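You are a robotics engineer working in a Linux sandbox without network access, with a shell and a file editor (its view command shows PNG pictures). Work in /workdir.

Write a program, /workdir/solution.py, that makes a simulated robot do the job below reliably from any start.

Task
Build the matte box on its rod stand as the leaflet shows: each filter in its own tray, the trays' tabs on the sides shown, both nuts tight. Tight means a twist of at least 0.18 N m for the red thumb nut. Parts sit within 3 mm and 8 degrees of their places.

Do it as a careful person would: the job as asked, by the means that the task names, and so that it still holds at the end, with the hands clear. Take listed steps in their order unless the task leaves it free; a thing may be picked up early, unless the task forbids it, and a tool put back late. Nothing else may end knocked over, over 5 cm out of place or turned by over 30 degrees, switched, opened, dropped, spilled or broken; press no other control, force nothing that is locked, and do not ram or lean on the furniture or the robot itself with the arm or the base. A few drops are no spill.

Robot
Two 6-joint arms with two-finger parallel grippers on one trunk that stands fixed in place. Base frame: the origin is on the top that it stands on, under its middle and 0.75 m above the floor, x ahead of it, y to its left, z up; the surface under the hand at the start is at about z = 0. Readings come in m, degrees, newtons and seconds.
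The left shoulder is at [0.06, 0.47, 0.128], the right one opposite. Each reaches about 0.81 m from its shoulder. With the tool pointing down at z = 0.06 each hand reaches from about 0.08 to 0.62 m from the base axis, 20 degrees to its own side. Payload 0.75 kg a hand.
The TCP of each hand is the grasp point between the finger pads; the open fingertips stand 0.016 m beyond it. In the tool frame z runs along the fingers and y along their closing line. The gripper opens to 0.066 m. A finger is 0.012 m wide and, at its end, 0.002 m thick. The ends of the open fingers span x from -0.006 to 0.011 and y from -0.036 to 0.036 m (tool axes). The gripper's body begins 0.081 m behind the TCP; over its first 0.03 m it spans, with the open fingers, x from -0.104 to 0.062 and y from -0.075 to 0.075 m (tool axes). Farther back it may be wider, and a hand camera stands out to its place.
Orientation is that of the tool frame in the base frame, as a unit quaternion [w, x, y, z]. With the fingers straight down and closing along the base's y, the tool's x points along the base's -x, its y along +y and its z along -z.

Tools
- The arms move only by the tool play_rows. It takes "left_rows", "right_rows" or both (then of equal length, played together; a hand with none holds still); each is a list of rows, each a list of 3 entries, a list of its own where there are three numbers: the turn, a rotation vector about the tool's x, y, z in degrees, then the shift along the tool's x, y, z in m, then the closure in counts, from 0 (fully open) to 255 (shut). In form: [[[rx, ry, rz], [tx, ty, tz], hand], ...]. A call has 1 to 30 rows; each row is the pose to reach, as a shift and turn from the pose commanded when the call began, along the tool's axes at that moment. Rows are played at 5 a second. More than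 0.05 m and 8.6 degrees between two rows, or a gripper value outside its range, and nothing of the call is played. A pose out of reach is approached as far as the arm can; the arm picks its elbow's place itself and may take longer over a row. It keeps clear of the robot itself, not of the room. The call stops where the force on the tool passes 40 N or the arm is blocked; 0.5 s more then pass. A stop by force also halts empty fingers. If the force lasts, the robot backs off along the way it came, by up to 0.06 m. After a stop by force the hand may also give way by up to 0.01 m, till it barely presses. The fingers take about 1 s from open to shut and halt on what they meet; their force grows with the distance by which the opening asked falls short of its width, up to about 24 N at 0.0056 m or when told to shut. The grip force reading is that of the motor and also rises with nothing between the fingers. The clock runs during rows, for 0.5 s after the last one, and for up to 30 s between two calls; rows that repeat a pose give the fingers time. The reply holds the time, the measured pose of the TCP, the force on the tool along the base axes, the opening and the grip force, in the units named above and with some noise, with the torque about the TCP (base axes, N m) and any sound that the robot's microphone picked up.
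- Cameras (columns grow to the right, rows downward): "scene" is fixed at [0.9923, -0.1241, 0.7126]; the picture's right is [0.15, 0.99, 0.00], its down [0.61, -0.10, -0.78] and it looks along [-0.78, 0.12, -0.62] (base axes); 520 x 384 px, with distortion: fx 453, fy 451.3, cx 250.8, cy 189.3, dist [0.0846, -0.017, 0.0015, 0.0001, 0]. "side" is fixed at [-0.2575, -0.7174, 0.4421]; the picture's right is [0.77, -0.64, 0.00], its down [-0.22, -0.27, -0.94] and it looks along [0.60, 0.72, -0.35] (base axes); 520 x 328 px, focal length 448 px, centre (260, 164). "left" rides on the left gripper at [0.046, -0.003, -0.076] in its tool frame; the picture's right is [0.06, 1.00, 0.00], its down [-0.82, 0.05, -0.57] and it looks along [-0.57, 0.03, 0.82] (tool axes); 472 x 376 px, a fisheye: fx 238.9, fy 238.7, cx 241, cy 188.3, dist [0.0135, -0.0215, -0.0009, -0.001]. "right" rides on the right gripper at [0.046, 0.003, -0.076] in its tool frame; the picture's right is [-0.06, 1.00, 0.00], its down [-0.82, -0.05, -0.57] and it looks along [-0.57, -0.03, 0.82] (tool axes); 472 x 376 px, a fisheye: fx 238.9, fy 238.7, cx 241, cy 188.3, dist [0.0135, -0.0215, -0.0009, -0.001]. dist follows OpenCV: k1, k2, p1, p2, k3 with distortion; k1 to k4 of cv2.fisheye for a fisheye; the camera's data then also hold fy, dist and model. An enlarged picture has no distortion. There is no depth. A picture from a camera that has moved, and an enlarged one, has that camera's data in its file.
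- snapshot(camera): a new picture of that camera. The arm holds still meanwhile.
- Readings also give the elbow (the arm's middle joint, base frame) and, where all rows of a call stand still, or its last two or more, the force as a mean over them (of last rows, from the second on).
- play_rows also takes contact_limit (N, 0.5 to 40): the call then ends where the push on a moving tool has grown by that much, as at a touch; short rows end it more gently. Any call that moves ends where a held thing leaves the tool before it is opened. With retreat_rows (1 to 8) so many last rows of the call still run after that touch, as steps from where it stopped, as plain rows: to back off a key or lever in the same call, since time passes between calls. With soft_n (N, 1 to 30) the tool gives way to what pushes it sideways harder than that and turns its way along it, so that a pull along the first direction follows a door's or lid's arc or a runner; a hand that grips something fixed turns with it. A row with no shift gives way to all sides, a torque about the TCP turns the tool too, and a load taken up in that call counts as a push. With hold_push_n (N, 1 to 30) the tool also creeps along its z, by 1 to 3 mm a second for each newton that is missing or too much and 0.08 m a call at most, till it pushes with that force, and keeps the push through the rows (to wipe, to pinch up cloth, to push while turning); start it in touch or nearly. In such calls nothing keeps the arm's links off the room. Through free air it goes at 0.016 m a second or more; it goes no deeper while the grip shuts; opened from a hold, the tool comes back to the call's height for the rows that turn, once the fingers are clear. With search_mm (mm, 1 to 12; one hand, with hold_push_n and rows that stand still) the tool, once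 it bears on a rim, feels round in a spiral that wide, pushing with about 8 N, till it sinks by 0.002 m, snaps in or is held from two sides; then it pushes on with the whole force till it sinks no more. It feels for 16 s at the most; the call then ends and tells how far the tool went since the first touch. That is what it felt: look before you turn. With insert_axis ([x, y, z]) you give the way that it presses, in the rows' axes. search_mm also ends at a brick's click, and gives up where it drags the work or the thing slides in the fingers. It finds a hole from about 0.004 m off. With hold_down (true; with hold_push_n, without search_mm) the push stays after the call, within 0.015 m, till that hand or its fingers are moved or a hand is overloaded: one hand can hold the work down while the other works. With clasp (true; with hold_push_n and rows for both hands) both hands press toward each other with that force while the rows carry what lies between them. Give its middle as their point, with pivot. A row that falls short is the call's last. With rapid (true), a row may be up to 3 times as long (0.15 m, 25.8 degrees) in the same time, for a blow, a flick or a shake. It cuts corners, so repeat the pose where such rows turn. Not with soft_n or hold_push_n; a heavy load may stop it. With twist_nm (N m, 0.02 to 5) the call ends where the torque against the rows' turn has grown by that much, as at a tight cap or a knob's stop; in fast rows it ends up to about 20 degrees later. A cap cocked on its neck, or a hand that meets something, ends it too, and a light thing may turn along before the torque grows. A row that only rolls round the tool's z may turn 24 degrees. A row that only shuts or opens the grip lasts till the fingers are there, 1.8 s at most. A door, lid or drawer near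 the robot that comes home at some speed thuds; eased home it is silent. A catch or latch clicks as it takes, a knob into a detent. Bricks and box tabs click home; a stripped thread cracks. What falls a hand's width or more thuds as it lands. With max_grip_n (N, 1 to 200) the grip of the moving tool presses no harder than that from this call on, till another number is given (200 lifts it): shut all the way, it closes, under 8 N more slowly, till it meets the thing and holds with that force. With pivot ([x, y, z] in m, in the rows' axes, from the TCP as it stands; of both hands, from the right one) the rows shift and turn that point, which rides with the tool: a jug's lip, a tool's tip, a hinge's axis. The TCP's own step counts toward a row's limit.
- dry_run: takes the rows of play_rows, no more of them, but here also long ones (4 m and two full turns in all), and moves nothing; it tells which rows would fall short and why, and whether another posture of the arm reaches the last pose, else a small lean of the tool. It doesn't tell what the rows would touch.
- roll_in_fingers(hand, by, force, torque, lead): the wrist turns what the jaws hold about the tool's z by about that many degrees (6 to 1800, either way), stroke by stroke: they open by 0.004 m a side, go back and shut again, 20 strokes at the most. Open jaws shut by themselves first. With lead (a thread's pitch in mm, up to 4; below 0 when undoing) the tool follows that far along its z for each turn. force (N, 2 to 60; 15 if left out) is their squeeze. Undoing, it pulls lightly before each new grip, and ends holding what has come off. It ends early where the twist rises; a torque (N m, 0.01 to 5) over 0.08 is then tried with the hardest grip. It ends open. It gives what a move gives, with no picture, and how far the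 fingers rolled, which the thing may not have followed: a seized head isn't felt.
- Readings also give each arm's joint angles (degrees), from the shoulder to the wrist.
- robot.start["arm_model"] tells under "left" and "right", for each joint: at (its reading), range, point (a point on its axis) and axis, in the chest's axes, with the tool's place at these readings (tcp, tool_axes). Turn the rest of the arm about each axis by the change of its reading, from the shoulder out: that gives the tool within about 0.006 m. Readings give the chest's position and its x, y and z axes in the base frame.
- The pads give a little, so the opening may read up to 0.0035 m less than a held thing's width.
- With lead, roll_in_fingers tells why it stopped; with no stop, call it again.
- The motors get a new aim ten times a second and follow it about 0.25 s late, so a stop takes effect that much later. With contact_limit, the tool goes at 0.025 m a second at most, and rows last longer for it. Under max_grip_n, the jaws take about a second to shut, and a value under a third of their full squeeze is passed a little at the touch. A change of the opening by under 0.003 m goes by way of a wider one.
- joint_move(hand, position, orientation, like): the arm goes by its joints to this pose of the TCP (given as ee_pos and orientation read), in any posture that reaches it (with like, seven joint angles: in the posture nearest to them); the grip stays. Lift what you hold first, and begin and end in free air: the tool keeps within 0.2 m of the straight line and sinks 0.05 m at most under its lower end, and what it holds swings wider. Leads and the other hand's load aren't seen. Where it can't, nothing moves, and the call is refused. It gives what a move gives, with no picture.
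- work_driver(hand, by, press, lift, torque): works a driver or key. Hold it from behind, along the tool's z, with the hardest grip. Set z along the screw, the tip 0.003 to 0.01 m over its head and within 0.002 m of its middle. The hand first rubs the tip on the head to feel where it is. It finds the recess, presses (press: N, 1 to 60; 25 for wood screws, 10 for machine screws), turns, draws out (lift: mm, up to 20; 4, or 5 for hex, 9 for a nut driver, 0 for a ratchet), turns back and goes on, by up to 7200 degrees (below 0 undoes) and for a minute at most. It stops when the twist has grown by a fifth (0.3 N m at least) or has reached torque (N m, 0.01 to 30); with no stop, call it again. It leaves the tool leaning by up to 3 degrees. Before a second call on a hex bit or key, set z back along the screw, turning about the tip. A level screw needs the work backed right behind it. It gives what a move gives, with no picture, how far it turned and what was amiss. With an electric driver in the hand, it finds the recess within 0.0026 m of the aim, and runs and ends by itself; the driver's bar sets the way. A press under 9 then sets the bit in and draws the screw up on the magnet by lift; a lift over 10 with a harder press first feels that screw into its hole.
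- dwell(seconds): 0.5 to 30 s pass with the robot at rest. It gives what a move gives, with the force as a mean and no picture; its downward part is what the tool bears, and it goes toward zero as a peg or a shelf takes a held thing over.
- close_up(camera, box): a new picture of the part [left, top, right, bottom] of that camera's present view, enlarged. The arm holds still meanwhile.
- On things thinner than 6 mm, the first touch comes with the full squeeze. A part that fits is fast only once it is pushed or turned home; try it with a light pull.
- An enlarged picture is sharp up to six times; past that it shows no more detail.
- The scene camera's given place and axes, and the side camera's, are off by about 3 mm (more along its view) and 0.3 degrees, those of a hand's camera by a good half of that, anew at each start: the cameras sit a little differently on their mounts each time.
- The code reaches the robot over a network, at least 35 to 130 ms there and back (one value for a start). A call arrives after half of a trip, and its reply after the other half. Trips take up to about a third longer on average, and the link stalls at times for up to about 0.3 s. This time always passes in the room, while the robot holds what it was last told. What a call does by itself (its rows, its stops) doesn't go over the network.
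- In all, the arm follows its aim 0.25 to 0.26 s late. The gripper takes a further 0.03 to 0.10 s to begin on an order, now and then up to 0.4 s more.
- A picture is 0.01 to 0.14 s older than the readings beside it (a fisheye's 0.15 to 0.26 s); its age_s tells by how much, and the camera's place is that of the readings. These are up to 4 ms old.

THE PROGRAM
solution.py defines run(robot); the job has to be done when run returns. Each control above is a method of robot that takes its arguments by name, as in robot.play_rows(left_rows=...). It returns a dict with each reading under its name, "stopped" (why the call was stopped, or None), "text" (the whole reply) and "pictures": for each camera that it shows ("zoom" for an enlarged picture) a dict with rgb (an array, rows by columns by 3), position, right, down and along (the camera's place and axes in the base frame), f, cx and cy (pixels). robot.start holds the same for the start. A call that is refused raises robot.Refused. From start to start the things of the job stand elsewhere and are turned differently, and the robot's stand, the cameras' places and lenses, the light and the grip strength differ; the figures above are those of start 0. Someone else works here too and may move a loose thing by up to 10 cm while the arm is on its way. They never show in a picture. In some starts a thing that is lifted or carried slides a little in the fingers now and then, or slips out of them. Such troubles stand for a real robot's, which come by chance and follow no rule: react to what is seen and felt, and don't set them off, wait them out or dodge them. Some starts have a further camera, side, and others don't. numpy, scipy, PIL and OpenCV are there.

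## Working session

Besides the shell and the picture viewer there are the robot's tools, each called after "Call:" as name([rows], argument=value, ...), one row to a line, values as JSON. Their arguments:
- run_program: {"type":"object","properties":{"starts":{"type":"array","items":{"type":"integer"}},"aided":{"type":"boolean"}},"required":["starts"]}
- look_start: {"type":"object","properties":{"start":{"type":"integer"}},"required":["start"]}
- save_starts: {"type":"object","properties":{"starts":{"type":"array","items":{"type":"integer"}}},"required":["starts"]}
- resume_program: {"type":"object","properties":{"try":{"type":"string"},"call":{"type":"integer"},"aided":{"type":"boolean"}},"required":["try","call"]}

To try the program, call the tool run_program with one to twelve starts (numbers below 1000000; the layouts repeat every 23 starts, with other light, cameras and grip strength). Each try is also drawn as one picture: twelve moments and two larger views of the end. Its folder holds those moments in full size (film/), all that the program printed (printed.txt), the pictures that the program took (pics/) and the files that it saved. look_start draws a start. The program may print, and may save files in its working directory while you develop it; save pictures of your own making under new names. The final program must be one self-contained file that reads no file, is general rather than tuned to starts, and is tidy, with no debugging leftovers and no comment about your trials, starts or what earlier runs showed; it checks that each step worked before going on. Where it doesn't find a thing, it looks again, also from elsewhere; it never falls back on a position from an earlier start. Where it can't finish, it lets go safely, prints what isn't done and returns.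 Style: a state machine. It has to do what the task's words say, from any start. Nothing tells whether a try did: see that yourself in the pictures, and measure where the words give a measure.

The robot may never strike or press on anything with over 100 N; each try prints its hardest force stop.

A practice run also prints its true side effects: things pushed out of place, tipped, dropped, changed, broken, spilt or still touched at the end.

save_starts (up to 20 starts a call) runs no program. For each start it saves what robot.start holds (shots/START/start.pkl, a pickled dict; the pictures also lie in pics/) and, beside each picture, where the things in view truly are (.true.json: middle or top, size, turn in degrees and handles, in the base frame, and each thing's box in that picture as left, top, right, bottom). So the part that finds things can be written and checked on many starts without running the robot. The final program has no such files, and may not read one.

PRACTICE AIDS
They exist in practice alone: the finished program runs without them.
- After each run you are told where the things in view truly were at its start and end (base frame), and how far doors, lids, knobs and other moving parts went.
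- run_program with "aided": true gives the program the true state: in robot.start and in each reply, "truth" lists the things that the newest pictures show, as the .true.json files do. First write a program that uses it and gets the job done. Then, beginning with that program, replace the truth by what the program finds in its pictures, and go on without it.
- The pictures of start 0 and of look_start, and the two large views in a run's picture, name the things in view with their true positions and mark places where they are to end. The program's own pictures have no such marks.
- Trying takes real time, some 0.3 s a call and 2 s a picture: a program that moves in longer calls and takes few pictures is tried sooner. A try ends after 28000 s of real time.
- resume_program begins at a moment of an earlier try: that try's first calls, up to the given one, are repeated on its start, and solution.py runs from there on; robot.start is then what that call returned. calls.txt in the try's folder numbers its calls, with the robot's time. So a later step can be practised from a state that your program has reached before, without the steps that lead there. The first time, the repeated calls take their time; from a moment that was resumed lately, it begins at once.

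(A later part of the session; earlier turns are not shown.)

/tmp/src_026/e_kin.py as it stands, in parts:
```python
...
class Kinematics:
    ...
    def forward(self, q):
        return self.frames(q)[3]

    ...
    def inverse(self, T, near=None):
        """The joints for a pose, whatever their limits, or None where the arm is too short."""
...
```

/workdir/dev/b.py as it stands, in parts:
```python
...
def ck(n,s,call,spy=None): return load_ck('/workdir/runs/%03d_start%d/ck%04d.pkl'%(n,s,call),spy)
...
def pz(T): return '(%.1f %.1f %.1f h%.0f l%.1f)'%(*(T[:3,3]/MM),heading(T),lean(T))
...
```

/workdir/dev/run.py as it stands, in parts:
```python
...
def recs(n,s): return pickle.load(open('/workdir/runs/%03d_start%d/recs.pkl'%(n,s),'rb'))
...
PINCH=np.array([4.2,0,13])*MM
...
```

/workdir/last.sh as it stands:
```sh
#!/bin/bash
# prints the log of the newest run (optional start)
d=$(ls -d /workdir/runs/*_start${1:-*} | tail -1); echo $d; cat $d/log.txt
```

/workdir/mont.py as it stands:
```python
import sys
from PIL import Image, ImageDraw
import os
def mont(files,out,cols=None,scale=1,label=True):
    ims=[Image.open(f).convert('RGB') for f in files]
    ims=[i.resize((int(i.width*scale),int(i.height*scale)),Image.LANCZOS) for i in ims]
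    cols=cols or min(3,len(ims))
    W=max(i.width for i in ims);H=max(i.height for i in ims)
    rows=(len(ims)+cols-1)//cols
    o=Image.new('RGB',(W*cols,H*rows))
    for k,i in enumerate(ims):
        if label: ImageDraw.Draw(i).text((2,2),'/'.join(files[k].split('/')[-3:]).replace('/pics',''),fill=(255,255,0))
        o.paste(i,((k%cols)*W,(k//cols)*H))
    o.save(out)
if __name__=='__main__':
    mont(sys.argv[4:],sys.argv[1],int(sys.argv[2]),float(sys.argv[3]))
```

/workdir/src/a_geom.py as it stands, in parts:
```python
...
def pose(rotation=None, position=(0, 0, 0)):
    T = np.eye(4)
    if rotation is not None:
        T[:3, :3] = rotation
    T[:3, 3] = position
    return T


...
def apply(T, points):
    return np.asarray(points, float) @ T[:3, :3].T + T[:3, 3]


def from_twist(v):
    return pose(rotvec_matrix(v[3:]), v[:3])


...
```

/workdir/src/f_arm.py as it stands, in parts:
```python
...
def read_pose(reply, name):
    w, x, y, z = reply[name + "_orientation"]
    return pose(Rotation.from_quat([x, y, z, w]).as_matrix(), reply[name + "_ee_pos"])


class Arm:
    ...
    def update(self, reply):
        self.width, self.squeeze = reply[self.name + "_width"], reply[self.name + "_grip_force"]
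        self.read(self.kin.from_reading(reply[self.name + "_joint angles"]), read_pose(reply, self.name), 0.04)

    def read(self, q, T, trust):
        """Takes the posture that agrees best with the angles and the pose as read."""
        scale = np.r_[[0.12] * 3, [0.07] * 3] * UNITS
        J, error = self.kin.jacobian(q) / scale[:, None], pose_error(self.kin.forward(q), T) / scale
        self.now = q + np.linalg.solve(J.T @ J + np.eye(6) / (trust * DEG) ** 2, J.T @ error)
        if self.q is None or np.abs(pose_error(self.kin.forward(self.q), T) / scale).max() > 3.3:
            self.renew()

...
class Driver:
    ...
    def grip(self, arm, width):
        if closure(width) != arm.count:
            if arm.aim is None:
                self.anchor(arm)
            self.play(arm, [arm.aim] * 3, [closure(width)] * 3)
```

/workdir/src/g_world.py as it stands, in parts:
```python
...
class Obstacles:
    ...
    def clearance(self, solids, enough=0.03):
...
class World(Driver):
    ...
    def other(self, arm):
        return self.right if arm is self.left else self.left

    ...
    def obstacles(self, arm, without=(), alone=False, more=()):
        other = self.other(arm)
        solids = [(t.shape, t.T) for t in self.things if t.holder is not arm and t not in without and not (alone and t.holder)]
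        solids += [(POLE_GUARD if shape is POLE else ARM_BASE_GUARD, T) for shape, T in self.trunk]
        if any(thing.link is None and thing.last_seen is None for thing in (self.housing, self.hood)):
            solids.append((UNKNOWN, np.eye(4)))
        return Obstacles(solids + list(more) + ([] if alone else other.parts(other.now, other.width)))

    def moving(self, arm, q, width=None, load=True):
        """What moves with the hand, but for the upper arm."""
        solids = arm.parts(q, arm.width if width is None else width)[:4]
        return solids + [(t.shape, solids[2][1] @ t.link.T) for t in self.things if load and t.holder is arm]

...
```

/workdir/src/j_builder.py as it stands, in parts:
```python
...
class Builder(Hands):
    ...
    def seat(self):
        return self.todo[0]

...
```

```bash
cd /workdir; ./last.sh 0 | grep -E "^==|SETBACK|STOP|SOUND|tighten|swing| leg|nut height|check|END" | cut -c1-170
```

```text
== CALIBRATE housing #0 t 0 real 0 cpu 1
== SURVEY housing #14 t 38 real 70 cpu 15
== PLAN housing #24 t 52 real 125 cpu 31
   leg housing rest left lean 36 merit 12.1 goal (-110.0 -29.0 40.0 h-180 l0.0) 
== TAKE housing #30 t 76 real 166 cpu 35
== REST housing #39 t 94 real 193 cpu 37
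== PLAN housing #48 t 114 real 227 cpu 38
   leg first nut rest right lean 0 merit 13.4 goal (-198.0 80.0 0.0 h135 l0.0) 
== TAKE housing #48 t 114 real 241 cpu 50
== REST housing #59 t 149 real 279 cpu 52
== PLAN housing #67 t 167 real 315 cpu 55
   leg housing fit right lean 0 merit 15.0 goal (-110.0 13.0 40.0 h-90 l0.0) 
== TAKE housing #67 t 167 real 316 cpu 56
== FIT housing #79 t 190 real 347 cpu 57
== CHECK housing #104 t 229 real 442 cpu 64
   check housing [ 0.05 -0.98  0.85 -0.01 -0.98  0.73] (-111.0 13.0 40.8 h-90 l0.1) TRUE-BELIEF [-0.2 -0.9 -0.8] yaw -90.0 tilt 0
== PLAN first nut #110 t 229 real 457 cpu 67
   leg first nut fit right lean 0 merit 13.4 goal (-82.0 45.0 53.0 h-60 l0.0) 
== TAKE first nut #110 t 229 real 459 cpu 70
== FIT first nut #122 t 258 real 495 cpu 71
== CHECK first nut #159 t 327 real 659 cpu 87
   check first nut [-0.74  0.06  0.61] (-82.3 45.7 52.6 h-60 l0.0) TRUE-BELIEF [ 0.3 -0.7 -0.6] yaw -134.0 tilt 0
== SCREW first nut #163 t 327 real 666 cpu 90
   swing #163 left 20 95 15
   nut height #169 6.3 housing (-110.9 12.5 40.8 h-90 l0.1) h -89.79 TRUE-BELIEF [-0.2 -0.6 -0.8] yaw -90.0 tilt 0 nut TRUE-BELIEF [ 0.1 -0.3 -0.3] yaw -134.0 tilt 0
   nut height #191 2.0 housing (-110.8 12.1 40.7 h-89 l0.3) h -88.80 TRUE-BELIEF [ 0.8 -0.3 -0.7] yaw -90.0 tilt 0 nut TRUE-BELIEF [ 0.1 -1.   0. ] yaw -17.0 tilt 0
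   nut height #203 0.6 housing (-110.9 12.1 40.7 h-90 l0.4) h -90.09 TRUE-BELIEF [ 0.8 -0.5 -0.7] yaw -90.0 tilt 0 nut TRUE-BELIEF [-0.3 -0.  -0.6] yaw -89.0 tilt 0
   tighten #205 95 twist 0.07 push -2.7 w 0.02 24.4 nut in tool [2.58 1.03 1.18] 
   tighten #206 79 twist 0.08 push -4.4 w 0.02 23.2 nut in tool [2.98 1.81 1.09] 
   tighten #207 63 twist 0.21 push -5.5 w 0.02 24.2 nut in tool [3.72 2.07 0.77] TRUE-BELIEF [-0.3 -0.  -0.6] yaw -138.0 tilt 0
   tighten #212 63.0 twist 0.24 push -7.3 w 0.02 24.0 nut in tool [-1.72  1.93 -0.49] TRUE-BELIEF [-0.3 -0.  -0.6] yaw -146.0 tilt 0
   tighten #217 63.0 twist 0.15 push -7.0 w 0.02 23.9 nut in tool [-2.82  1.99  0.14] TRUE-BELIEF [-0.3 -0.  -0.6] yaw -146.0 tilt 0
   tighten #222 63.0 twist 0.28 push -7.7 w 0.02 24.5 nut in tool [-3.67  2.09  1.2 ] TRUE-BELIEF [-0.3 -0.  -0.6] yaw -146.0 tilt 0
   tighten #227 63.0 twist 0.14 push -6.3 w 0.02 23.8 nut in tool [-3.06  2.1   3.41] TRUE-BELIEF [-0.3 -0.  -0.6] yaw -146.0 tilt 0
   tighten #232 63.0 twist 0.15 push -6.3 w 0.02 24.0 nut in tool [-0.3   2.14  4.87] TRUE-BELIEF [-0.3 -0.  -0.6] yaw -146.0 tilt 0
   tighten #237 63.0 twist 0.12 push -6.6 w 0.02 23.9 nut in tool [-0.06  1.94  5.75] TRUE-BELIEF [-0.3 -0.  -0.6] yaw -146.0 tilt 0
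   tighten #239 47.0 twist 0.23 push -9.1 w 0.03 23.9 nut in tool [2.24 2.01 5.62] TRUE-BELIEF [-0.3 -0.  -0.6] yaw -149.0 tilt 0
   tighten #244 63.0 twist 0.14 push -6.5 w 0.02 23.8 nut in tool [2.49 2.11 6.07] TRUE-BELIEF [-0.3 -0.  -0.6] yaw -149.0 tilt 0
   tighten #249 63.0 twist 0.09 push -2.9 w 0.02 23.6 nut in tool [3.19 2.25 5.93] 
   tighten #250 47.0 twist 0.18 push -9.6 w 0.03 24.4 nut in tool [5.22 1.94 5.55] TRUE-BELIEF [-0.3 -0.  -0.6] yaw -149.0 tilt 0
   tighten #255 63.0 twist 0.08 push -5.2 w 0.02 23.9 nut in tool [3.01 1.89 6.76] 
   tighten #256 47.0 twist 0.18 push -7.2 w 0.02 24.1 nut in tool [6.41 1.91 5.36] TRUE-BELIEF [-0.3 -0.  -0.6] yaw -150.0 tilt 0
   tighten #261 63.0 twist 0.07 push -6.2 w 0.02 24.1 nut in tool [3.58 1.98 6.48] 
   tighten #262 47.0 twist 0.17 push -9.1 w 0.02 24.4 nut in tool [7.28 1.98 4.96] TRUE-BELIEF [-0.3 -0.  -0.6] yaw -150.0 tilt 0
   tighten #267 63.0 twist 0.06 push -5.2 w 0.02 23.9 nut in tool [5.12 2.25 6.76] 
   tighten #268 47.0 twist 0.11 push -8.1 w 0.02 23.9 nut in tool [8.59 1.91 5.43] 
   # 269 play_rows STOPPED stopped in row 6 (left hand): the held thing left the tool; the commanded pose is now the measured one
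   SETBACK #271 SCREW turning the nut was stopped
== RECOVER first nut #271 t 624 real 1194 cpu 97
== SURVEY first nut #271 t 624 real 1194 cpu 97
== PLAN first nut #271 t 624 real 1194 cpu 97
== SCREW first nut #271 t 624 real 1194 cpu 97
   swing #271 left 20 95 15
   nut height #275 0.9 housing (-110.1 11.7 40.7 h-91 l0.5) h -90.70 TRUE-BELIEF [ 2.   0.9 -0.7] yaw -91.0 tilt 0 nut TRUE-BELIEF [ 1.8  0.4 -0.9] yaw -152.0 tilt 0
   tighten #280 95 twist 0.12 push -2.4 w 0.02 23.5 nut in tool [0.03 0.01 0.08] TRUE-BELIEF [ 1.8  0.4 -0.9] yaw -152.0 tilt 0
   tighten #282 79 twist 0.25 push -5.2 w 0.02 23.8 nut in tool [0.18 0.74 0.18] TRUE-BELIEF [ 1.8  0.4 -0.9] yaw -154.0 tilt 0
   tighten #287 63.0 twist 0.11 push -7.3 w 0.02 23.5 nut in tool [0.18 0.95 0.46] 
   tighten #288 47.0 twist 0.31 push -9.1 w 0.02 24.0 nut in tool [-1.05  0.9   0.82] TRUE-BELIEF [ 1.8  0.4 -0.9] yaw -154.0 tilt 0
   tighten #293 63.0 twist 0.10 push -7.2 w 0.02 23.7 nut in tool [-5.26  1.06  0.48] 
   tighten #294 47.0 twist 0.30 push -8.1 w 0.02 23.9 nut in tool [-5.87  0.75  0.64] TRUE-BELIEF [ 1.8  0.4 -0.9] yaw -155.0 tilt 0
   tighten #299 63.0 twist 0.13 push -7.0 w 0.02 24.1 nut in tool [-2.83  1.17  3.86] TRUE-BELIEF [ 1.8  0.4 -0.9] yaw -155.0 tilt 0
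   tighten #304 63.0 twist 0.06 push -6.5 w 0.02 23.9 nut in tool [-0.3   1.    6.25] 
   tighten #305 47.0 twist 0.27 push -10.5 w 0.02 23.9 nut in tool [1.28 0.79 5.91] TRUE-BELIEF [ 1.8  0.4 -0.9] yaw -155.0 tilt 0
   tighten #310 63.0 twist 0.06 push -5.8 w 0.02 23.9 nut in tool [1.74 0.99 7.46] 
   tighten #311 47.0 twist 0.30 push -8.3 w 0.02 24.4 nut in tool [4.45 0.99 6.49] TRUE-BELIEF [ 1.8  0.4 -0.9] yaw -155.0 tilt 0
   nut height #316 1.8 housing (-108.9 11.5 40.7 h-91 l0.3) h -90.70 TRUE-BELIEF [ 0.9  1.1 -0.7] yaw -91.0 tilt 0 nut TRUE-BELIEF [ 0.6  0.3 -1.8] yaw -155.0 tilt 0
== PLAN second nut #316 t 689 real 1324 cpu 102
   leg second nut fit left lean 15 merit 14.6 goal (-138.0 45.0 53.0 h-30 l0.0) 
== TAKE second nut #316 t 689 real 1324 cpu 102
== FIT second nut #327 t 709 real 1349 cpu 104
== CHECK second nut #370 t 788 real 1490 cpu 128
   check second nut [1.8  1.11 0.63] (-135.9 45.1 52.6 h-30 l0.3) TRUE-BELIEF [ 0.9  2.  -0.6] yaw 75.0 tilt 0
== SCREW second nut #374 t 788 real 1501 cpu 134
   swing #374 left 20 75 -5
   nut height #378 7.3 housing (-110.4 11.6 40.7 h-90 l0.3) h -89.97 TRUE-BELIEF [ 2.3  1.1 -0.7] yaw -91.0 tilt 0 nut TRUE-BELIEF [ 2.7  1.8 -1.3] yaw 75.0 tilt 0
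   nut height #400 3.2 housing (-110.7 11.9 40.7 h-90 l0.2) h -90.24 TRUE-BELIEF [ 2.7  1.  -0.7] yaw -91.0 tilt 0 nut TRUE-BELIEF [ 3.4  1.6 -1.2] yaw -176.0 tilt 0
   nut height #418 0.7 housing (-110.8 11.7 40.7 h-91 l0.1) h -90.56 TRUE-BELIEF [ 2.7  1.2 -0.7] yaw -91.0 tilt 0 nut TRUE-BELIEF [ 3.2  1.1 -0.7] yaw 65.0 tilt 0
   tighten #420 75 twist 0.20 push -2.6 w 0.02 24.1 nut in tool [-0.45  0.57 -0.63] TRUE-BELIEF [ 3.2  1.1 -0.7] yaw 58.0 tilt 0
   tighten #425 43.0 twist 0.22 push -5.4 w 0.02 23.8 nut in tool [-1.1   0.26 -0.94] TRUE-BELIEF [ 3.2  1.1 -0.7] yaw 55.0 tilt 0
   tighten #430 43.0 twist 0.22 push -4.6 w 0.02 24.4 nut in tool [-2.56  0.34 -0.53] TRUE-BELIEF [ 3.2  1.1 -0.7] yaw 55.0 tilt 0
   tighten #435 43.0 twist 0.22 push -4.3 w 0.02 23.7 nut in tool [-2.23  0.34 -0.83] TRUE-BELIEF [ 3.2  1.1 -0.7] yaw 54.0 tilt 0
   tighten #440 43.0 twist 0.19 push -3.9 w 0.02 23.9 nut in tool [-2.66  0.36 -0.64] TRUE-BELIEF [ 3.2  1.1 -0.7] yaw 54.0 tilt 0
   tighten #445 43.0 twist 0.21 push -3.8 w 0.02 24.1 nut in tool [-3.39  0.35 -0.11] TRUE-BELIEF [ 3.2  1.1 -0.7] yaw 54.0 tilt 0
   tighten #450 43.0 twist 0.19 push -3.4 w 0.02 24.2 nut in tool [-4.15  0.26  0.07] TRUE-BELIEF [ 3.2  1.1 -0.7] yaw 54.0 tilt 0
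   tighten #455 43.0 twist 0.18 push -2.8 w 0.02 24.0 nut in tool [-4.54  0.26  0.11] TRUE-BELIEF [ 3.2  1.1 -0.7] yaw 54.0 tilt 0
   tighten #460 43.0 twist 0.23 push -3.0 w 0.02 24.1 nut in tool [-4.31  0.37  0.13] TRUE-BELIEF [ 3.2  1.1 -0.7] yaw 53.0 tilt 0
   tighten #465 43.0 twist 0.21 push -3.1 w 0.02 24.0 nut in tool [-5.72  0.44  0.6 ] TRUE-BELIEF [ 3.2  1.1 -0.7] yaw 53.0 tilt 0
   tighten #470 43.0 twist 0.25 push -3.4 w 0.02 23.8 nut in tool [-5.41  0.45  0.52] TRUE-BELIEF [ 3.2  1.1 -0.7] yaw 53.0 tilt 0
   tighten #475 43.0 twist 0.31 push -4.6 w 0.02 23.5 nut in tool [-7.64  0.49  1.38] TRUE-BELIEF [ 3.2  1.1 -0.7] yaw 53.0 tilt 0
   tighten #480 43.0 twist 0.24 push -2.6 w 0.02 24.0 nut in tool [-6.99  0.31  1.35] TRUE-BELIEF [ 3.2  1.1 -0.7] yaw 53.0 tilt 0
   tighten #485 43.0 twist 0.27 push -4.3 w 0.02 24.4 nut in tool [-7.63  0.56  1.21] TRUE-BELIEF [ 3.2  1.1 -0.7] yaw 52.0 tilt 0
   tighten #490 43.0 twist 0.26 push -2.2 w 0.02 23.5 nut in tool [-7.01  0.55  1.38] TRUE-BELIEF [ 3.2  1.1 -0.7] yaw 52.0 tilt 0
   tighten #495 43.0 twist 0.29 push -3.5 w 0.02 23.7 nut in tool [-7.44  0.6   2.11] TRUE-BELIEF [ 3.2  1.1 -0.7] yaw 52.0 tilt 0
   nut height #500 1.4 housing (-111.0 12.1 40.7 h-90 l0.2) h -90.18 TRUE-BELIEF [ 2.9  0.7 -0.7] yaw -91.0 tilt 0 nut TRUE-BELIEF [ 3.2  1.2 -1.4] yaw 52.0 tilt 0
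== PLAN blue tray #500 t 1126 real 1923 cpu 144
   leg blue tray fit right lean -24 merit 13.4 goal (-111.0 -6.9 46.8 h-90 l0.2) 
== TAKE blue tray #500 t 1126 real 1923 cpu 144
   SETBACK #510 TAKE the fingers missed the blue tray
== RECOVER blue tray #510 t 1151 real 1941 cpu 146
== SURVEY blue tray #510 t 1151 real 1941 cpu 146
== PLAN blue tray #510 t 1151 real 1941 cpu 146
   leg blue tray fit right lean 36 merit 9.7 goal (-111.0 -6.9 46.8 h-90 l0.2) 
== TAKE blue tray #510 t 1151 real 1941 cpu 146
== FIT blue tray #522 t 1172 real 1960 cpu 148
== CHECK blue tray #553 t 1219 real 2029 cpu 159
   check blue tray [-0.21 -0.57 -0.06 -0.35 -0.57 -0.34] (-110.6 -6.2 46.8 h-91 l0.2) TRUE-BELIEF [ 1.5  0.2 -0.8] yaw -91.0 tilt 0
== PLAN grey filter #557 t 1219 real 2037 cpu 162
   leg grey filter pass left lean -45 merit 14.1 goal (-200.0 0.0 170.0 h180 l0.0) then lean -12
== TAKE grey filter #557 t 1219 real 2038 cpu 163
== PASS grey filter #566 t 1240 real 2056 cpu 165
== FIT grey filter #584 t 1279 real 2100 cpu 169
   # 586 play_rows STOPPED stopped in row 26 (right hand): the held thing left the tool; the commanded pose is now the measured one
   SETBACK #586 FIT the grey filter slipped out of the fingers
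== RECOVER grey filter #586 t 1290 real 2111 cpu 169
== SURVEY grey filter #586 t 1290 real 2111 cpu 169
== PLAN grey filter #614 t 1335 real 2168 cpu 184
   SETBACK #614 PLAN no grip suits the grey filter
== RECOVER grey filter #614 t 1335 real 2168 cpu 184
== SURVEY grey filter #614 t 1335 real 2168 cpu 184
== PLAN grey filter #614 t 1335 real 2168 cpu 184
   SETBACK #614 PLAN no grip suits the grey filter
== RECOVER grey filter #614 t 1335 real 2169 cpu 184
== SURVEY grey filter #614 t 1335 real 2169 cpu 184
== PLAN grey filter #614 t 1335 real 2169 cpu 184
   SETBACK #614 PLAN no grip suits the grey filter
== RECOVER grey filter #614 t 1335 real 2169 cpu 184
== SURVEY grey filter #614 t 1335 real 2169 cpu 184
== PLAN grey filter #614 t 1335 real 2169 cpu 184
   SETBACK #614 PLAN no grip suits the grey filter
== FINISH grey filter #614 t 1335 real 2169 cpu 185
END real 2175 s, robot 1343 s, calls 616
```

```bash
cd /workdir && cat > dev/t1.py <<'E'
exec(open('/workdir/dev/b.py').read())
np.set_printoptions(linewidth=200,suppress=True,precision=2)
r=recs(29,0); w=ck(29,0,500); w0=ck(29,0,374); arm=w.left; seat=w0.seat; seat.host=w.stand
P=apply(seat.T,(0,0,0.009))
for n in list(range(417,447))+list(range(484,497)):
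    name,kw,rep=r['calls'][n-1]
    if 'left_width' not in rep: continue
    arm.update(rep); T=arm.T; q=arm.now
    R0=read_pose(rep,'left')[:3,:3]
    print(n,len(kw['left_rows']),kw['left_rows'][-1][2],'nut in tool',(apply(inv(T),P)-PINCH)*1e3,'F',R0.T@rep['left_ft_force'],'M',R0.T@rep['left_wrist_torque'],'w',rep['left_width'],'last row',np.array(kw['left_rows'][-1][1])*1e3)
E
python3 dev/t1.py; ./last.sh 22 | grep -E "SETBACK|STOP|SOUND|tighten|swing|END" | cut -c1-170 | awk 'NR%2==0 || !/tighten/' | head -70
```

```text
419 3 255 nut in tool [ 0.43 -1.13 -0.52] F [ 4.82  3.7  -2.21] M [ 0.2  -0.02  0.  ] w 0.0245 last row [0. 0. 0.]
420 6 255 nut in tool [-1.15  0.15  0.04] F [-8.62 -2.64  4.21] M [-0.08  0.1  -0.2 ] w 0.0249 last row [ 0.43  2.81 -5.34]
422 3 120 nut in tool [-0.77  0.08  0.12] F [-1.2   0.29 -0.13] M [ 0.06  0.09 -0.01] w 0.035 last row [0. 0. 0.]
423 6 120 nut in tool [-2.67  2.7   0.17] F [ 3.26 -2.32 -0.39] M [-0.   -0.03 -0.06] w 0.035 last row [ 0.02 -3.42  2.82]
424 3 255 nut in tool [-2.13  1.48  0.15] F [ 2.74  0.18 -0.76] M [ 0.06 -0.11 -0.04] w 0.0243 last row [0. 0. 0.]
425 6 255 nut in tool [-1.35  2.62  0.13] F [ 8.23 -5.4  -3.05] M [-0.16 -0.04 -0.22] w 0.0249 last row [-0.26  0.59  2.54]
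427 3 120 nut in tool [-0.94  2.23  0.12] F [-4.32  2.86 -0.12] M [ 0.04  0.12 -0.05] w 0.035 last row [0. 0. 0.]
428 6 120 nut in tool [-1.71  1.4  -0.3 ] F [-1.59  0.91  0.83] M [0.06 0.06 0.01] w 0.035 last row [ 0.06 -2.24 -2.45]
429 3 255 nut in tool [-2.47  1.58  0.2 ] F [-1.51  0.15  2.88] M [-0.04  0.2  -0.01] w 0.0245 last row [0. 0. 0.]
430 6 255 nut in tool [-2.83  2.66  0.55] F [ 8.   -4.62 -2.67] M [-0.13 -0.08 -0.22] w 0.0249 last row [-0.27  0.59  2.54]
432 3 120 nut in tool [-2.12  2.04  0.38] F [-3.52  2.03  0.57] M [ 0.02  0.11 -0.04] w 0.035 last row [0. 0. 0.]
433 6 120 nut in tool [-2.77  2.67 -0.26] F [-2.12  0.7   2.04] M [ 0.02 -0.07  0.07] w 0.035 last row [ 0.07 -2.05 -2.45]
434 3 255 nut in tool [-2.88  1.59  0.22] F [-3.09  0.73  0.04] M [-0.08 -0.01  0.05] w 0.0245 last row [0. 0. 0.]
435 6 255 nut in tool [-2.51  2.66  0.25] F [ 8.59 -4.33 -3.2 ] M [-0.17 -0.06 -0.22] w 0.0249 last row [-0.29  0.59  2.54]
437 3 120 nut in tool [-2.01  2.08  0.11] F [-3.51  2.21  0.27] M [ 0.02  0.09 -0.02] w 0.035 last row [0. 0. 0.]
438 6 120 nut in tool [-1.14  3.87 -0.58] F [-5.41  1.09  1.83] M [0.02 0.11 0.02] w 0.035 last row [ 0.08 -1.97 -2.46]
439 3 255 nut in tool [-1.14  1.54 -0.48] F [-2.66  1.85  0.24] M [0.15 0.06 0.03] w 0.0245 last row [0. 0. 0.]
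440 6 255 nut in tool [-2.95  2.68  0.42] F [ 8.49 -3.91 -2.57] M [-0.17 -0.05 -0.19] w 0.0249 last row [-0.3   0.58  2.54]
442 3 120 nut in tool [-2.15  2.04  0.41] F [-3.14  0.99 -0.07] M [0.05 0.11 0.01] w 0.035 last row [0. 0. 0.]
443 6 120 nut in tool [-3.03  5.66  0.18] F [-2.13 -0.06  1.41] M [-0.01  0.12  0.12] w 0.035 last row [ 0.1  -1.87 -2.46]
444 3 255 nut in tool [-3.43  1.65  0.52] F [ 1.15 -0.3  -0.68] M [-0.1  -0.08  0.09] w 0.0245 last row [0. 0. 0.]
445 6 255 nut in tool [-3.68  2.66  0.96] F [ 6.64 -3.84 -2.47] M [-0.06 -0.11 -0.21] w 0.0249 last row [-0.31  0.58  2.54]
484 3 255 nut in tool [-5.43  1.53  1.16] F [-4.29  2.87  1.5 ] M [-0.11  0.12 -0.02] w 0.0247 last row [0. 0. 0.]
485 6 255 nut in tool [-7.98  2.79  2.27] F [13.5  -4.33 -4.41] M [-0.2  -0.   -0.27] w 0.0245 last row [-0.38  0.57  2.56]
487 3 120 nut in tool [-7.4   2.34  1.92] F [-4.68  1.92  1.65] M [ 0.02  0.13 -0.08] w 0.0346 last row [0. 0. 0.]
488 6 120 nut in tool [-4.87  6.49  1.33] F [-5.86  3.17  3.05] M [-0.02  0.12  0.09] w 0.035 last row [-0.68 -1.68 -3.08]
489 3 255 nut in tool [-5.01  1.78  1.7 ] F [-4.99  3.13  1.53] M [-0.04  0.06  0.03] w 0.0247 last row [0. 0. 0.]
490 6 255 nut in tool [-7.34  2.79  2.45] F [10.05 -2.16 -3.21] M [-0.14  0.01 -0.26] w 0.0245 last row [-0.36  0.59  2.58]
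492 3 120 nut in tool [-6.47  2.14  2.42] F [-4.83  2.61  0.45] M [ 0.06  0.11 -0.04] w 0.0346 last row [0. 0. 0.]
493 6 120 nut in tool [-4.77  6.49  1.78] F [0.62 2.7  1.4 ] M [-0.01 -0.08  0.03] w 0.035 last row [-0.26 -1.31 -2.79]
494 3 255 nut in tool [-5.54  1.69  2.04] F [1.88 2.36 0.37] M [-0.05 -0.11  0.07] w 0.0247 last row [0. 0. 0.]
495 6 255 nut in tool [-7.78  2.83  3.18] F [11.17 -3.48 -3.55] M [-0.34  0.   -0.29] w 0.0245 last row [-0.36  0.6   2.59]
   swing #121 left 20 135 60
   tighten #180 135 twist 0.25 push -1.9 w 0.02 28.0 nut in tool [-0.82  0.03  0.58] TRUE-BELIEF [ 0.1 -0.1 -1.1] yaw -72.0 tilt 0
   tighten #190 105.5 twist 0.20 push -5.6 w 0.02 28.5 nut in tool [-4.52 -0.22  2.03] TRUE-BELIEF [ 0.1 -0.1 -1.1] yaw -76.0 tilt 0
   tighten #200 105.5 twist 0.25 push -5.5 w 0.02 27.9 nut in tool [-2.72 -0.11  2.58] TRUE-BELIEF [ 0.1 -0.1 -1.1] yaw -77.0 tilt 0
   swing #313 left 20 150 70
   tighten #373 118.0 twist 0.31 push -4.1 w 0.02 27.8 nut in tool [-0.48  0.04 -1.19] TRUE-BELIEF [ 0.6 -0.7 -1.6] yaw 170.0 tilt 0
   tighten #383 118.0 twist 0.35 push -3.2 w 0.02 28.3 nut in tool [-2.24 -0.27 -0.58] TRUE-BELIEF [ 0.6 -0.7 -1.6] yaw 169.0 tilt 0
   # 696 SOUND heard: thud
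   # 696 play_rows STOPPED stopped in row 10 (right hand): the held thing left the tool; the commanded pose is now the measured one
   SETBACK #696 FIT the flag slipped out of the fingers
   SETBACK #736 SURVEY not all parts were found
   SETBACK #766 TAKE the flag isn't where it was
   SETBACK #802 SURVEY not all parts were found
   SETBACK #839 SURVEY not all parts were found
END real 2959 s, robot 1961 s, calls 841
```

```bash
cd /workdir && ./last.sh 0 | awk '/== PLAN grey filter #557/{f=1} f' | head -24 | cut -c1-220; ./last.sh 22 | awk '/== PLAN flag/{f=1} f' | grep -v "scan\|orient" | head -50 | cut -c1-220; for s in 5 12; do ./last.sh $s | grep -E "SETBACK|STOP|SOUND|END| leg" | cut -c1-150; done; grep -h "gripped" runs/029*/log.txt | awk '{print $4}' | tr '\n' ' '
```

```text
== PLAN grey filter #557 t 1219 real 2037 cpu 162
   leg grey filter pass left lean -45 merit 14.1 goal (-200.0 0.0 170.0 h180 l0.0) then lean -12
== TAKE grey filter #557 t 1219 real 2038 cpu 163
   measure grey filter #560 pics 129-130 l0.76/383 merit 0.80>0.85 moved [-0.1 -0.   0.1 -0.1 -0.   0. ] sd 0.93 0.47  TRUE-BELIEF [-0.  -0.2 -0.1] yaw -90.0 tilt 0
   reach #564 [ 0.21  0.3   1.41 -0.14 -0.24 -0.11] [ 0.14  0.05 -0.37 -0.13  0.02  0.27]
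   gripped #565 3.0 23.9 [ 0.04 -0.53 -0.2  -0.22  0.05  0.2 ]
== PASS grey filter #566 t 1240 real 2056 cpu 165
   measure grey filter #577 pics 131-134 r0.69/307 l0.71/248 merit 0.78>0.79 moved [ 0.1 -0.5  4.9  0.8 -0.4 -0.3] sd 0.78 0.16  
   reach #581 [-0.5  -0.08  0.11  0.19  0.08  0.12] [ 0.24 -0.15 -0.18 -0.14 -0.04 -0.1 ]
   gripped #582 3.0 23.6 [ 0.37 -0.36 -0.23 -0.14  0.09 -0.09]
== FIT grey filter #584 t 1279 real 2100 cpu 169
   # 586 play_rows STOPPED stopped in row 26 (right hand): the held thing left the tool; the commanded pose is now the measured one
   SETBACK #586 FIT the grey filter slipped out of the fingers
== RECOVER grey filter #586 t 1290 real 2111 cpu 169
== SURVEY grey filter #586 t 1290 real 2111 cpu 169
   scan #590 right pic 135 (0.72, 330)
   scan #593 left pic 136 (0.6, 269)
   found grey filter 0.38 (25.6 54.6 2.6 h-178 l62.9) TRUE-BELIEF [ 1.7 -7.4 -0.4] yaw 178.0 tilt 90
   scan #595 left pic 137 (0.67, 519)
   scan #597 left pic 138 (0.64, 198)
   found grey filter 0.58 (24.6 49.9 -0.1 h-178 l62.2) TRUE-BELIEF [ 2.3 -3.4  1.8] yaw 178.0 tilt 90
   scan #599 right pic 139 (0.71, 429)
   scan #601 right pic 140 (0.68, 475)
   scan #604 left pic 141 (0.71, 528)
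== PLAN flag #683 t 1610 real 2549 cpu 269
   leg flag fit right lean 0 merit 15.0 goal (-109.6 -98.8 151.2 h-90 l0.5) 
== TAKE flag #683 t 1610 real 2549 cpu 269
   measure flag #688 pics 230-231 r0.55/102 merit 0.84>0.90 moved [-0.7 -0.7 -1.3 -0.8  0.1 -0.8] sd 0.85 0.61  TRUE-BELIEF [ 0.  -2.   1.3] yaw -90.0 tilt 0
   reach #692 [-0.36 -0.79  0.19  0.01 -0.   -0.19] [ 0.56 -0.11 -0.66  0.08 -0.17 -0.02]
   gripped #693 39.2 28.4 [ 0.01 -0.36 -0.68 -0.    0.   -0.02]
== FIT flag #694 t 1635 real 2574 cpu 271
   # 696 SOUND heard: thud
   # 696 play_rows STOPPED stopped in row 10 (right hand): the held thing left the tool; the commanded pose is now the measured one
   SETBACK #696 FIT the flag slipped out of the fingers
== RECOVER flag #696 t 1644 real 2583 cpu 271
== SURVEY flag #696 t 1644 real 2583 cpu 271
   found flag 0.49 (-81.5 -100.9 -14.2 h107 l10.0) TRUE-BELIEF [ 5.3  8.7 15.5] yaw 104.0 tilt 168
   found flag 0.53 (-92.5 -102.1 -3.0 h106 l5.1) TRUE-BELIEF [12.1 11.5  4.1] yaw 104.0 tilt 168
   found flag 0.57 (-81.2 -88.9 -15.1 h103 l1.8) TRUE-BELIEF [ 2.3  0.7 16.2] yaw 104.0 tilt 168
   found flag 0.47 (-11.7 -128.5 -8.2 h1 l13.6) TRUE-BELIEF [-72.8  40.7   9.9] yaw 104.0 tilt 168
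   found flag 0.53 (-85.8 -96.0 -3.8 h107 l2.2) TRUE-BELIEF [5.9 6.9 4.9] yaw 104.0 tilt 168
   found flag 0.54 (-80.1 -98.2 -19.1 h104 l8.2) TRUE-BELIEF [ 0.8  5.8 20.4] yaw 104.0 tilt 168
   SETBACK #736 SURVEY not all parts were found
== RECOVER flag #736 t 1725 real 2687 cpu 304
== SURVEY flag #736 t 1725 real 2687 cpu 304
   found flag 0.46 (-124.4 -114.4 -8.2 h74 l9.2) TRUE-BELIEF [41.7 26.6  9.5] yaw 104.0 tilt 168
   found flag 0.5 (-94.1 -109.9 3.0 h109 l4.2) TRUE-BELIEF [16.8 20.8 -1.9] yaw 104.0 tilt 168
   found flag 0.59 (-82.9 -95.4 -7.7 h107 l3.1) TRUE-BELIEF [3.6 5.2 8.8] yaw 104.0 tilt 168
   found flag 0.49 (-8.5 -130.7 -11.6 h0 l8.1) TRUE-BELIEF [-73.9  41.9  12.9] yaw 104.0 tilt 168
   found flag 0.62 (-84.8 -93.7 -6.2 h107 l2.2) TRUE-BELIEF [4.9 5.  7.2] yaw 104.0 tilt 168
== PLAN flag #763 t 1786 real 2755 cpu 328
   leg flag fit right lean 24 merit 0.1 goal (-109.6 -98.8 151.2 h-90 l0.5) 
== TAKE flag #763 t 1786 real 2756 cpu 328
   measure flag #766 pics 263-264 r0.76/125 merit 0.61>0.49 moved [ 5.3 -3.  -2.5  1.8 -6.2 -1.7] sd 0.84 0.91  TRUE-BELIEF [2.2 1.4 3.6] yaw 104.0 tilt 168
   SETBACK #766 TAKE the flag isn't where it was
== RECOVER flag #766 t 1793 real 2766 cpu 332
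== SURVEY flag #766 t 1793 real 2766 cpu 332
   found flag 0.4 (-150.6 -95.0 1.2 h45 l12.3) TRUE-BELIEF [66.5  5.2  0.4] yaw 104.0 tilt 168
   found flag 0.56 (-79.9 -95.2 -25.3 h105 l8.9) TRUE-BELIEF [ 0.6  2.5 26.6] yaw 104.0 tilt 168
   found flag 0.55 (-79.6 -96.1 -17.5 h105 l8.6) TRUE-BELIEF [ 2.5  4.  18.8] yaw 104.0 tilt 168
   found flag 0.49 (-8.2 -129.7 -12.2 h1 l8.9) TRUE-BELIEF [-74.5  41.1  13.6] yaw 104.0 tilt 168
   found flag 0.54 (-84.6 -94.1 -7.6 h107 l2.4) TRUE-BELIEF [4.6 5.  8.6] yaw 104.0 tilt 168
   found flag 0.54 (-78.5 -100.7 -18.4 h103 l11.8) TRUE-BELIEF [-0.   6.8 19.9] yaw 104.0 tilt 168
   SETBACK #802 SURVEY not all parts were found
== RECOVER flag #802 t 1871 real 2854 cpu 361
== SURVEY flag #802 t 1871 real 2854 cpu 361
   found flag 0.38 (-87.8 -107.6 -16.1 h103 l21.5) TRUE-BELIEF [ 7.7  9.8 18.8] yaw 104.0 tilt 168
   found flag 0.5 (-79.6 -96.8 -26.1 h106 l11.0) TRUE-BELIEF [ 0.5  3.3 27.5] yaw 104.0 tilt 168
   found flag 0.52 (-90.2 -101.0 -6.2 h107 l4.4) TRUE-BELIEF [10.5 10.3  7.3] yaw 104.0 tilt 168
   found flag 0.47 (-17.0 -152.2 -1.2 h-1 l7.6) TRUE-BELIEF [-65.1  62.5   2.4] yaw 104.0 tilt 168
   found flag 0.6 (-83.6 -94.3 -9.3 h107 l1.7) TRUE-BELIEF [ 4.3  4.6 10.4] yaw 104.0 tilt 168
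   found flag 0.56 (-82.5 -95.2 -11.9 h107 l2.4) TRUE-BELIEF [ 3.2  5.2 13. ] yaw 104.0 tilt 168
   SETBACK #839 SURVEY not all parts were found
== FINISH flag #839 t 1947 real 2950 cpu 389
   leg housing rest left lean -36 merit 12.1 goal (-110.0 -29.0 40.0 h0 l0.0) 
   # 30 play_rows STOPPED stopped in row 7 (left hand): the held thing left the tool; the commanded pose is now the measured one
   SETBACK #30 TAKE the housing slipped out of the fingers
   leg housing rest left lean -36 merit 12.1 goal (-110.0 -29.0 40.0 h0 l0.0) 
   leg housing fit right lean 0 merit 15.0 goal (-110.0 13.0 40.0 h-90 l0.0) 
   leg blue tray fit right lean -24 merit 14.5 goal (-111.0 -5.2 46.2 h-90 l0.1) 
   leg grey filter pass left lean -45 merit 14.1 goal (-120.0 0.0 170.0 h0 l0.0) then lean -12
   leg yellow tray fit left lean -36 merit 13.7 goal (-111.1 -19.2 46.2 h90 l0.2) 
   leg orange filter pass left lean -45 merit 14.1 goal (-120.0 0.0 170.0 h180 l0.0) then lean -12
   leg hood fit right lean 0 merit 15.0 goal (-109.8 -60.2 46.0 h-90 l0.2) 
   leg flag fit right lean 0 merit 15.0 goal (-108.3 -99.7 149.9 h-90 l0.8) 
END real 1479 s, robot 800 s, calls 412
   leg housing rest left lean 36 merit 12.1 goal (-110.0 -29.0 40.0 h-180 l0.0) 
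   leg housing fit right lean 0 merit 15.0 goal (-110.0 13.0 40.0 h-90 l0.0) 
   leg blue tray fit right lean -24 merit 14.5 goal (-109.1 -6.1 46.6 h-90 l0.2) 
   leg grey filter pass left lean -45 merit 14.1 goal (-120.0 0.0 170.0 h0 l0.0) then lean -12
   leg yellow tray fit left lean -36 merit 13.4 goal (-111.3 -20.5 46.6 h90 l0.1) 
   leg orange filter pass left lean -45 merit 14.1 goal (-120.0 0.0 170.0 h180 l0.0) then lean -12
   leg hood fit right lean 0 merit 15.0 goal (-112.0 -61.5 46.4 h-91 l0.3) 
   leg flag fit right lean 0 merit 13.0 goal (-112.3 -101.7 150.4 h-91 l0.3) 
END real 1537 s, robot 816 s, calls 432
24.1 24.0 23.8 24.1 23.9 24.0 23.9 23.6 33.0 32.9 32.9 33.4 32.4 32.9 32.5 33.1 32.7 33.1 27.6 28.5 28.2 28.0 28.1 27.8 28.0 28.0 27.6 27.6 28.4 28.4 21.7 22.1 22.1 22.5 22.4 21.5 22.4 22.1 22.0 22.0 21.8 
```

```bash
cd /workdir && cat > dev/t1.py <<'E'
exec(open('/workdir/dev/b.py').read())
np.set_printoptions(linewidth=200,suppress=True,precision=1)
for run,s,c,name in((29,0,584,'grey'),(29,22,694,'flag')):
    r=recs(run,s); w=ck(run,s,c); thing=getattr(w,name); arm=thing.holder
    print(name,'grip',thing.grip.leaning,'link',tw(thing.link.T))
    for n in range(c-2,c+3):
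        nm,kw,rep=r['calls'][n-1]
        print(n,nm,[k for k in kw],rep['time'],rep[arm.name+'_ee_pos'],rep[arm.name+'_width'],rep[arm.name+'_grip_force'],rep[arm.name+'_ft_force'],rep['stopped'])
    nm,kw,rep=r['calls'][c+1]; j=r['calls'][c][1]
    o=j['orientation']; A=pose(Rotation.from_quat([*o[1:],o[0]]).as_matrix(),j['position'])
    ob=w.obstacles(arm)
    for k,row in enumerate(kw[arm.name+'_rows'],1):
        T=A@from_twist(np.r_[row[1],np.array(row[0])*DEG]); q=arm.kin.inverse(T); q=q+arm.sag(q)
        P=w.moving(arm,q)
        if k%2==0: print('  row',k,pz(P[-1][1]),'clear',round(ob.clearance(P[-1:],0.1)*1e3),round(ob.clearance(P[:-1],0.1)*1e3),q/DEG)
E
python3 dev/t1.py; ls runs/029_start0/film runs/029_start22/film | tr '\n' ' '
```

```text
grey grip -12 link [ -15.6   -0.1  103.7 -120.8  120.9  -12.9]
582 play_rows ['right_rows'] 1274.8 [0.2023, -0.066, 0.2915] 0.003 23.6 [0.7, 3.8, 1.7] None
583 play_rows ['left_rows'] 1276.4 [0.2023, -0.066, 0.2915] 0.003 24.0 [1.1, 2.5, 1.5] None
584 play_rows ['left_rows', 'soft_n'] 1278.6 [0.2023, -0.0661, 0.2914] 0.003 23.4 [2.4, 2.2, 1.0] None
585 play_rows ['left_rows'] 1284.2 [0.2022, -0.0661, 0.2914] 0.003 24.3 [1.1, 2.7, 0.3] None
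586 play_rows ['right_rows'] 1290.0 [0.2381, -0.0696, 0.3088] 0.0 17.5 [0.0, -1.2, -0.8] stopped in row 26 (right hand): the held thing left the tool; the commanded pose is now the measured one
runs/029_start0/film: 00_0s.png 01_38s.png 02_88s.png 03_157s.png 04_224s.png 05_312s.png 06_445s.png 07_620s.png 08_819s.png 09_1018s.png 10_1199s.png 11_1343s.png  runs/029_start22/film: 00_0s.png 01_61s.png 02_118s.png 03_188s.png 04_302s.png 05_479s.png 06_665s.png 07_871s.png 08_1074s.png 09_1332s.png 10_1643s.png 11_1961s.png Traceback (most recent call last):
  File "/workdir/dev/t1.py", line 10, in <module>
    o=j['orientation']; A=pose(Rotation.from_quat([*o[1:],o[0]]).as_matrix(),j['position'])
      ~^^^^^^^^^^^^^^^
KeyError: 'orientation'
```

```bash
cd /workdir && cat > dev/t1.py <<'E'
exec(open('/workdir/dev/b.py').read())
np.set_printoptions(linewidth=200,suppress=True,precision=1)
for run,s,c,name in((29,0,584,'grey'),(29,22,694,'flag')):
    r=recs(run,s); w=ck(run,s,c); thing=getattr(w,name); arm=thing.holder
    print(name,'grip',thing.grip.leaning,'link',tw(thing.link.T))
    for n in range(c-1,c+3):
        nm,kw,rep=r['calls'][n-1]
        print(n,nm,[k for k in kw],rep['time'],rep[arm.name+'_ee_pos'],rep[arm.name+'_width'],rep[arm.name+'_grip_force'],rep[arm.name+'_ft_force'],rep['stopped'])
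    w.other(arm).update(rep)
    nm,kw,rep=r['calls'][c+1]; A=arm.kin.forward(arm.aim)
    ob=w.obstacles(arm)
    for k,row in enumerate(kw[arm.name+'_rows'],1):
        T=A@from_twist(np.r_[row[1],np.array(row[0])*DEG]); q=arm.kin.inverse(T); q=q+arm.sag(q)
        P=w.moving(arm,q)
        if k%2==0: print('  row',k,pz(P[-1][1]),'clear',round(ob.clearance(P[-1:],0.1)*1e3),round(ob.clearance(P[:-1],0.1)*1e3),q/DEG)
for run,s,c in((29,5,30),):
    r=recs(run,s)
    for n in range(c-1,c+1):
        nm,kw,rep=r['calls'][n-1]; print(n,nm,rep['time'],rep['left_ee_pos'],rep['left_width'],rep['left_grip_force'],rep['left_ft_force'],len(kw['left_rows']),rep['stopped'])
E
python3 dev/t1.py; grep -n "left the tool" runs/0*/log.txt | cut -c1-120; cd runs/029_start22;  python3 ../../mont.py ../../view/a.png 2 1 film/10_1643s.png film/11_1961s.png ../029_start0/film/11_1343s.png ov263.png
```

```text
grey grip -12 link [ -15.6   -0.1  103.7 -120.8  120.9  -12.9]
583 play_rows ['left_rows'] 1276.4 [0.2023, -0.066, 0.2915] 0.003 24.0 [1.1, 2.5, 1.5] None
584 play_rows ['left_rows', 'soft_n'] 1278.6 [0.2023, -0.0661, 0.2914] 0.003 23.4 [2.4, 2.2, 1.0] None
585 play_rows ['left_rows'] 1284.2 [0.2022, -0.0661, 0.2914] 0.003 24.3 [1.1, 2.7, 0.3] None
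586 play_rows ['right_rows'] 1290.0 [0.2381, -0.0696, 0.3088] 0.0 17.5 [0.0, -1.2, -0.8] stopped in row 26 (right hand): the held thing left the tool; the commanded pose is now the measured one
  row 2 (-197.2 -2.4 213.2 h179 l1.0) clear 60 67 [ 67.9   7.6  61.7   5.   98.3 155.2]
  row 4 (-186.5 -3.6 211.0 h-167 l4.2) clear 56 64 [ 67.8   8.1  61.4   3.7  98.4 141.2]
  row 6 (-178.5 -3.0 209.2 h-154 l7.3) clear 53 79 [ 67.7   8.5  61.2   2.9  98.5 127.5]
  row 8 (-170.9 -1.8 207.6 h-141 l10.2) clear 49 78 [ 67.7   9.   60.9   2.2  98.5 113.8]
  row 10 (-163.8 0.1 206.1 h-128 l12.9) clear 45 97 [ 67.6   9.5  60.7   1.4  98.6 100.1]
  row 12 (-157.5 2.5 204.7 h-114 l15.2) clear 41 100 [67.6  9.9 60.5  0.6 98.7 86.3]
  row 14 (-151.9 5.2 203.3 h-101 l17.2) clear 37 100 [67.5 10.4 60.2 -0.2 98.8 72.6]
  row 16 (-147.3 8.0 201.8 h-87 l18.7) clear 34 88 [67.5 10.8 60.  -0.9 98.9 58.9]
  row 18 (-143.5 10.8 200.2 h-73 l19.8) clear 31 86 [67.4 11.3 59.7 -1.7 99.  45.2]
  row 20 (-140.5 13.2 198.4 h-60 l20.5) clear 28 80 [67.4 11.8 59.5 -2.5 99.1 31.5]
  row 22 (-138.2 15.3 196.5 h-46 l20.6) clear 26 82 [67.3 12.2 59.2 -3.3 99.2 17.8]
  row 24 (-136.6 16.7 194.4 h-32 l20.3) clear 24 95 [67.2 12.7 59.  -4.  99.3  4.1]
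  row 26 (-135.5 17.4 192.1 h-18 l19.5) clear 22 99 [67.2 13.1 58.7 -4.8 99.4 -9.6]
  row 28 (-134.6 17.2 189.6 h-5 l18.3) clear 22 93 [ 67.1  13.6  58.5  -5.6  99.5 -23.3]
  row 30 (-133.9 16.2 187.1 h9 l16.6) clear 27 76 [ 67.1  14.1  58.3  -6.3  99.6 -37. ]
flag grip 0 link [ 41.6   0.   44.7 180.    0.   -0. ]
693 play_rows ['right_rows'] 1633.1 [0.364, -0.3054, 0.0537] 0.0392 28.4 [2.7, 1.3, 0.5] None
694 play_rows ['right_rows', 'soft_n'] 1635.1 [0.3641, -0.3055, 0.0896] 0.0392 28.3 [-0.4, -0.3, -0.4] None
695 play_rows ['left_rows'] 1640.8 [0.3641, -0.3055, 0.0896] 0.0392 27.7 [0.5, 1.6, -0.4] None
696 play_rows ['right_rows'] 1643.5 [0.2233, -0.1871, 0.2714] 0.0 21.9 [2.1, 5.2, 3.8] stopped in row 10 (right hand): the held thing left the tool; the commanded pose is now the measured one
  row 2 (-13.2 -225.3 86.6 h-90 l0.5) clear 39 60 [ 35.8   2.1 104.5   1.4  75.5 -54.7]
  row 4 (-49.0 -190.0 133.4 h-90 l0.4) clear 52 43 [ 43.9  -0.6  98.7   1.2  84.1 -46.4]
  row 6 (-92.9 -165.7 180.5 h-90 l0.5) clear 34 46 [ 52.1  -3.2  92.8   0.9  92.6 -38.1]
  row 8 (-141.9 -154.5 226.8 h-90 l0.7) clear 58 87 [ 60.3  -5.9  87.    0.7 101.1 -29.9]
  row 10 (-118.8 -113.8 201.0 h-90 l0.6) clear 33 53 [ 60.3   3.2  81.2   0.7  98.5 -29.9]
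  row 12 (-108.4 -95.6 189.0 h-90 l0.6) clear 21 41 [ 60.2   7.2  78.3   0.7  97.4 -29.9]
  row 14 (-109.6 -98.6 190.3 h-90 l0.5) clear 22 42 [ 60.    6.7  78.8   0.9  97.5 -30.1]
29 play_rows 77.2 [0.3657, 0.2443, 0.12] 0.004 21.7 [-0.8, 0.1, -0.3] 3 None
30 play_rows 79.7 [0.3661, 0.2439, 0.156] 0.0 17.4 [-0.7, 1.7, -0.6] 7 stopped in row 7 (left hand): the held thing left the tool; the commanded pose is now the measured one
runs/026_start12/log.txt:44:   # 74 play_rows STOPPED stopped in row 8 (right hand): the held thing left the tool; the c
runs/029_start0/log.txt:140:   # 269 play_rows STOPPED stopped in row 6 (left hand): the held thing left the tool; the c
runs/029_start0/log.txt:294:   # 586 play_rows STOPPED stopped in row 26 (right hand): the held thing left the tool; the
runs/029_start22/log.txt:392:   # 696 play_rows STOPPED stopped in row 10 (right hand): the held thing left the tool; th
runs/029_start5/log.txt:23:   # 30 play_rows STOPPED stopped in row 7 (left hand): the held thing left the tool; the com
```

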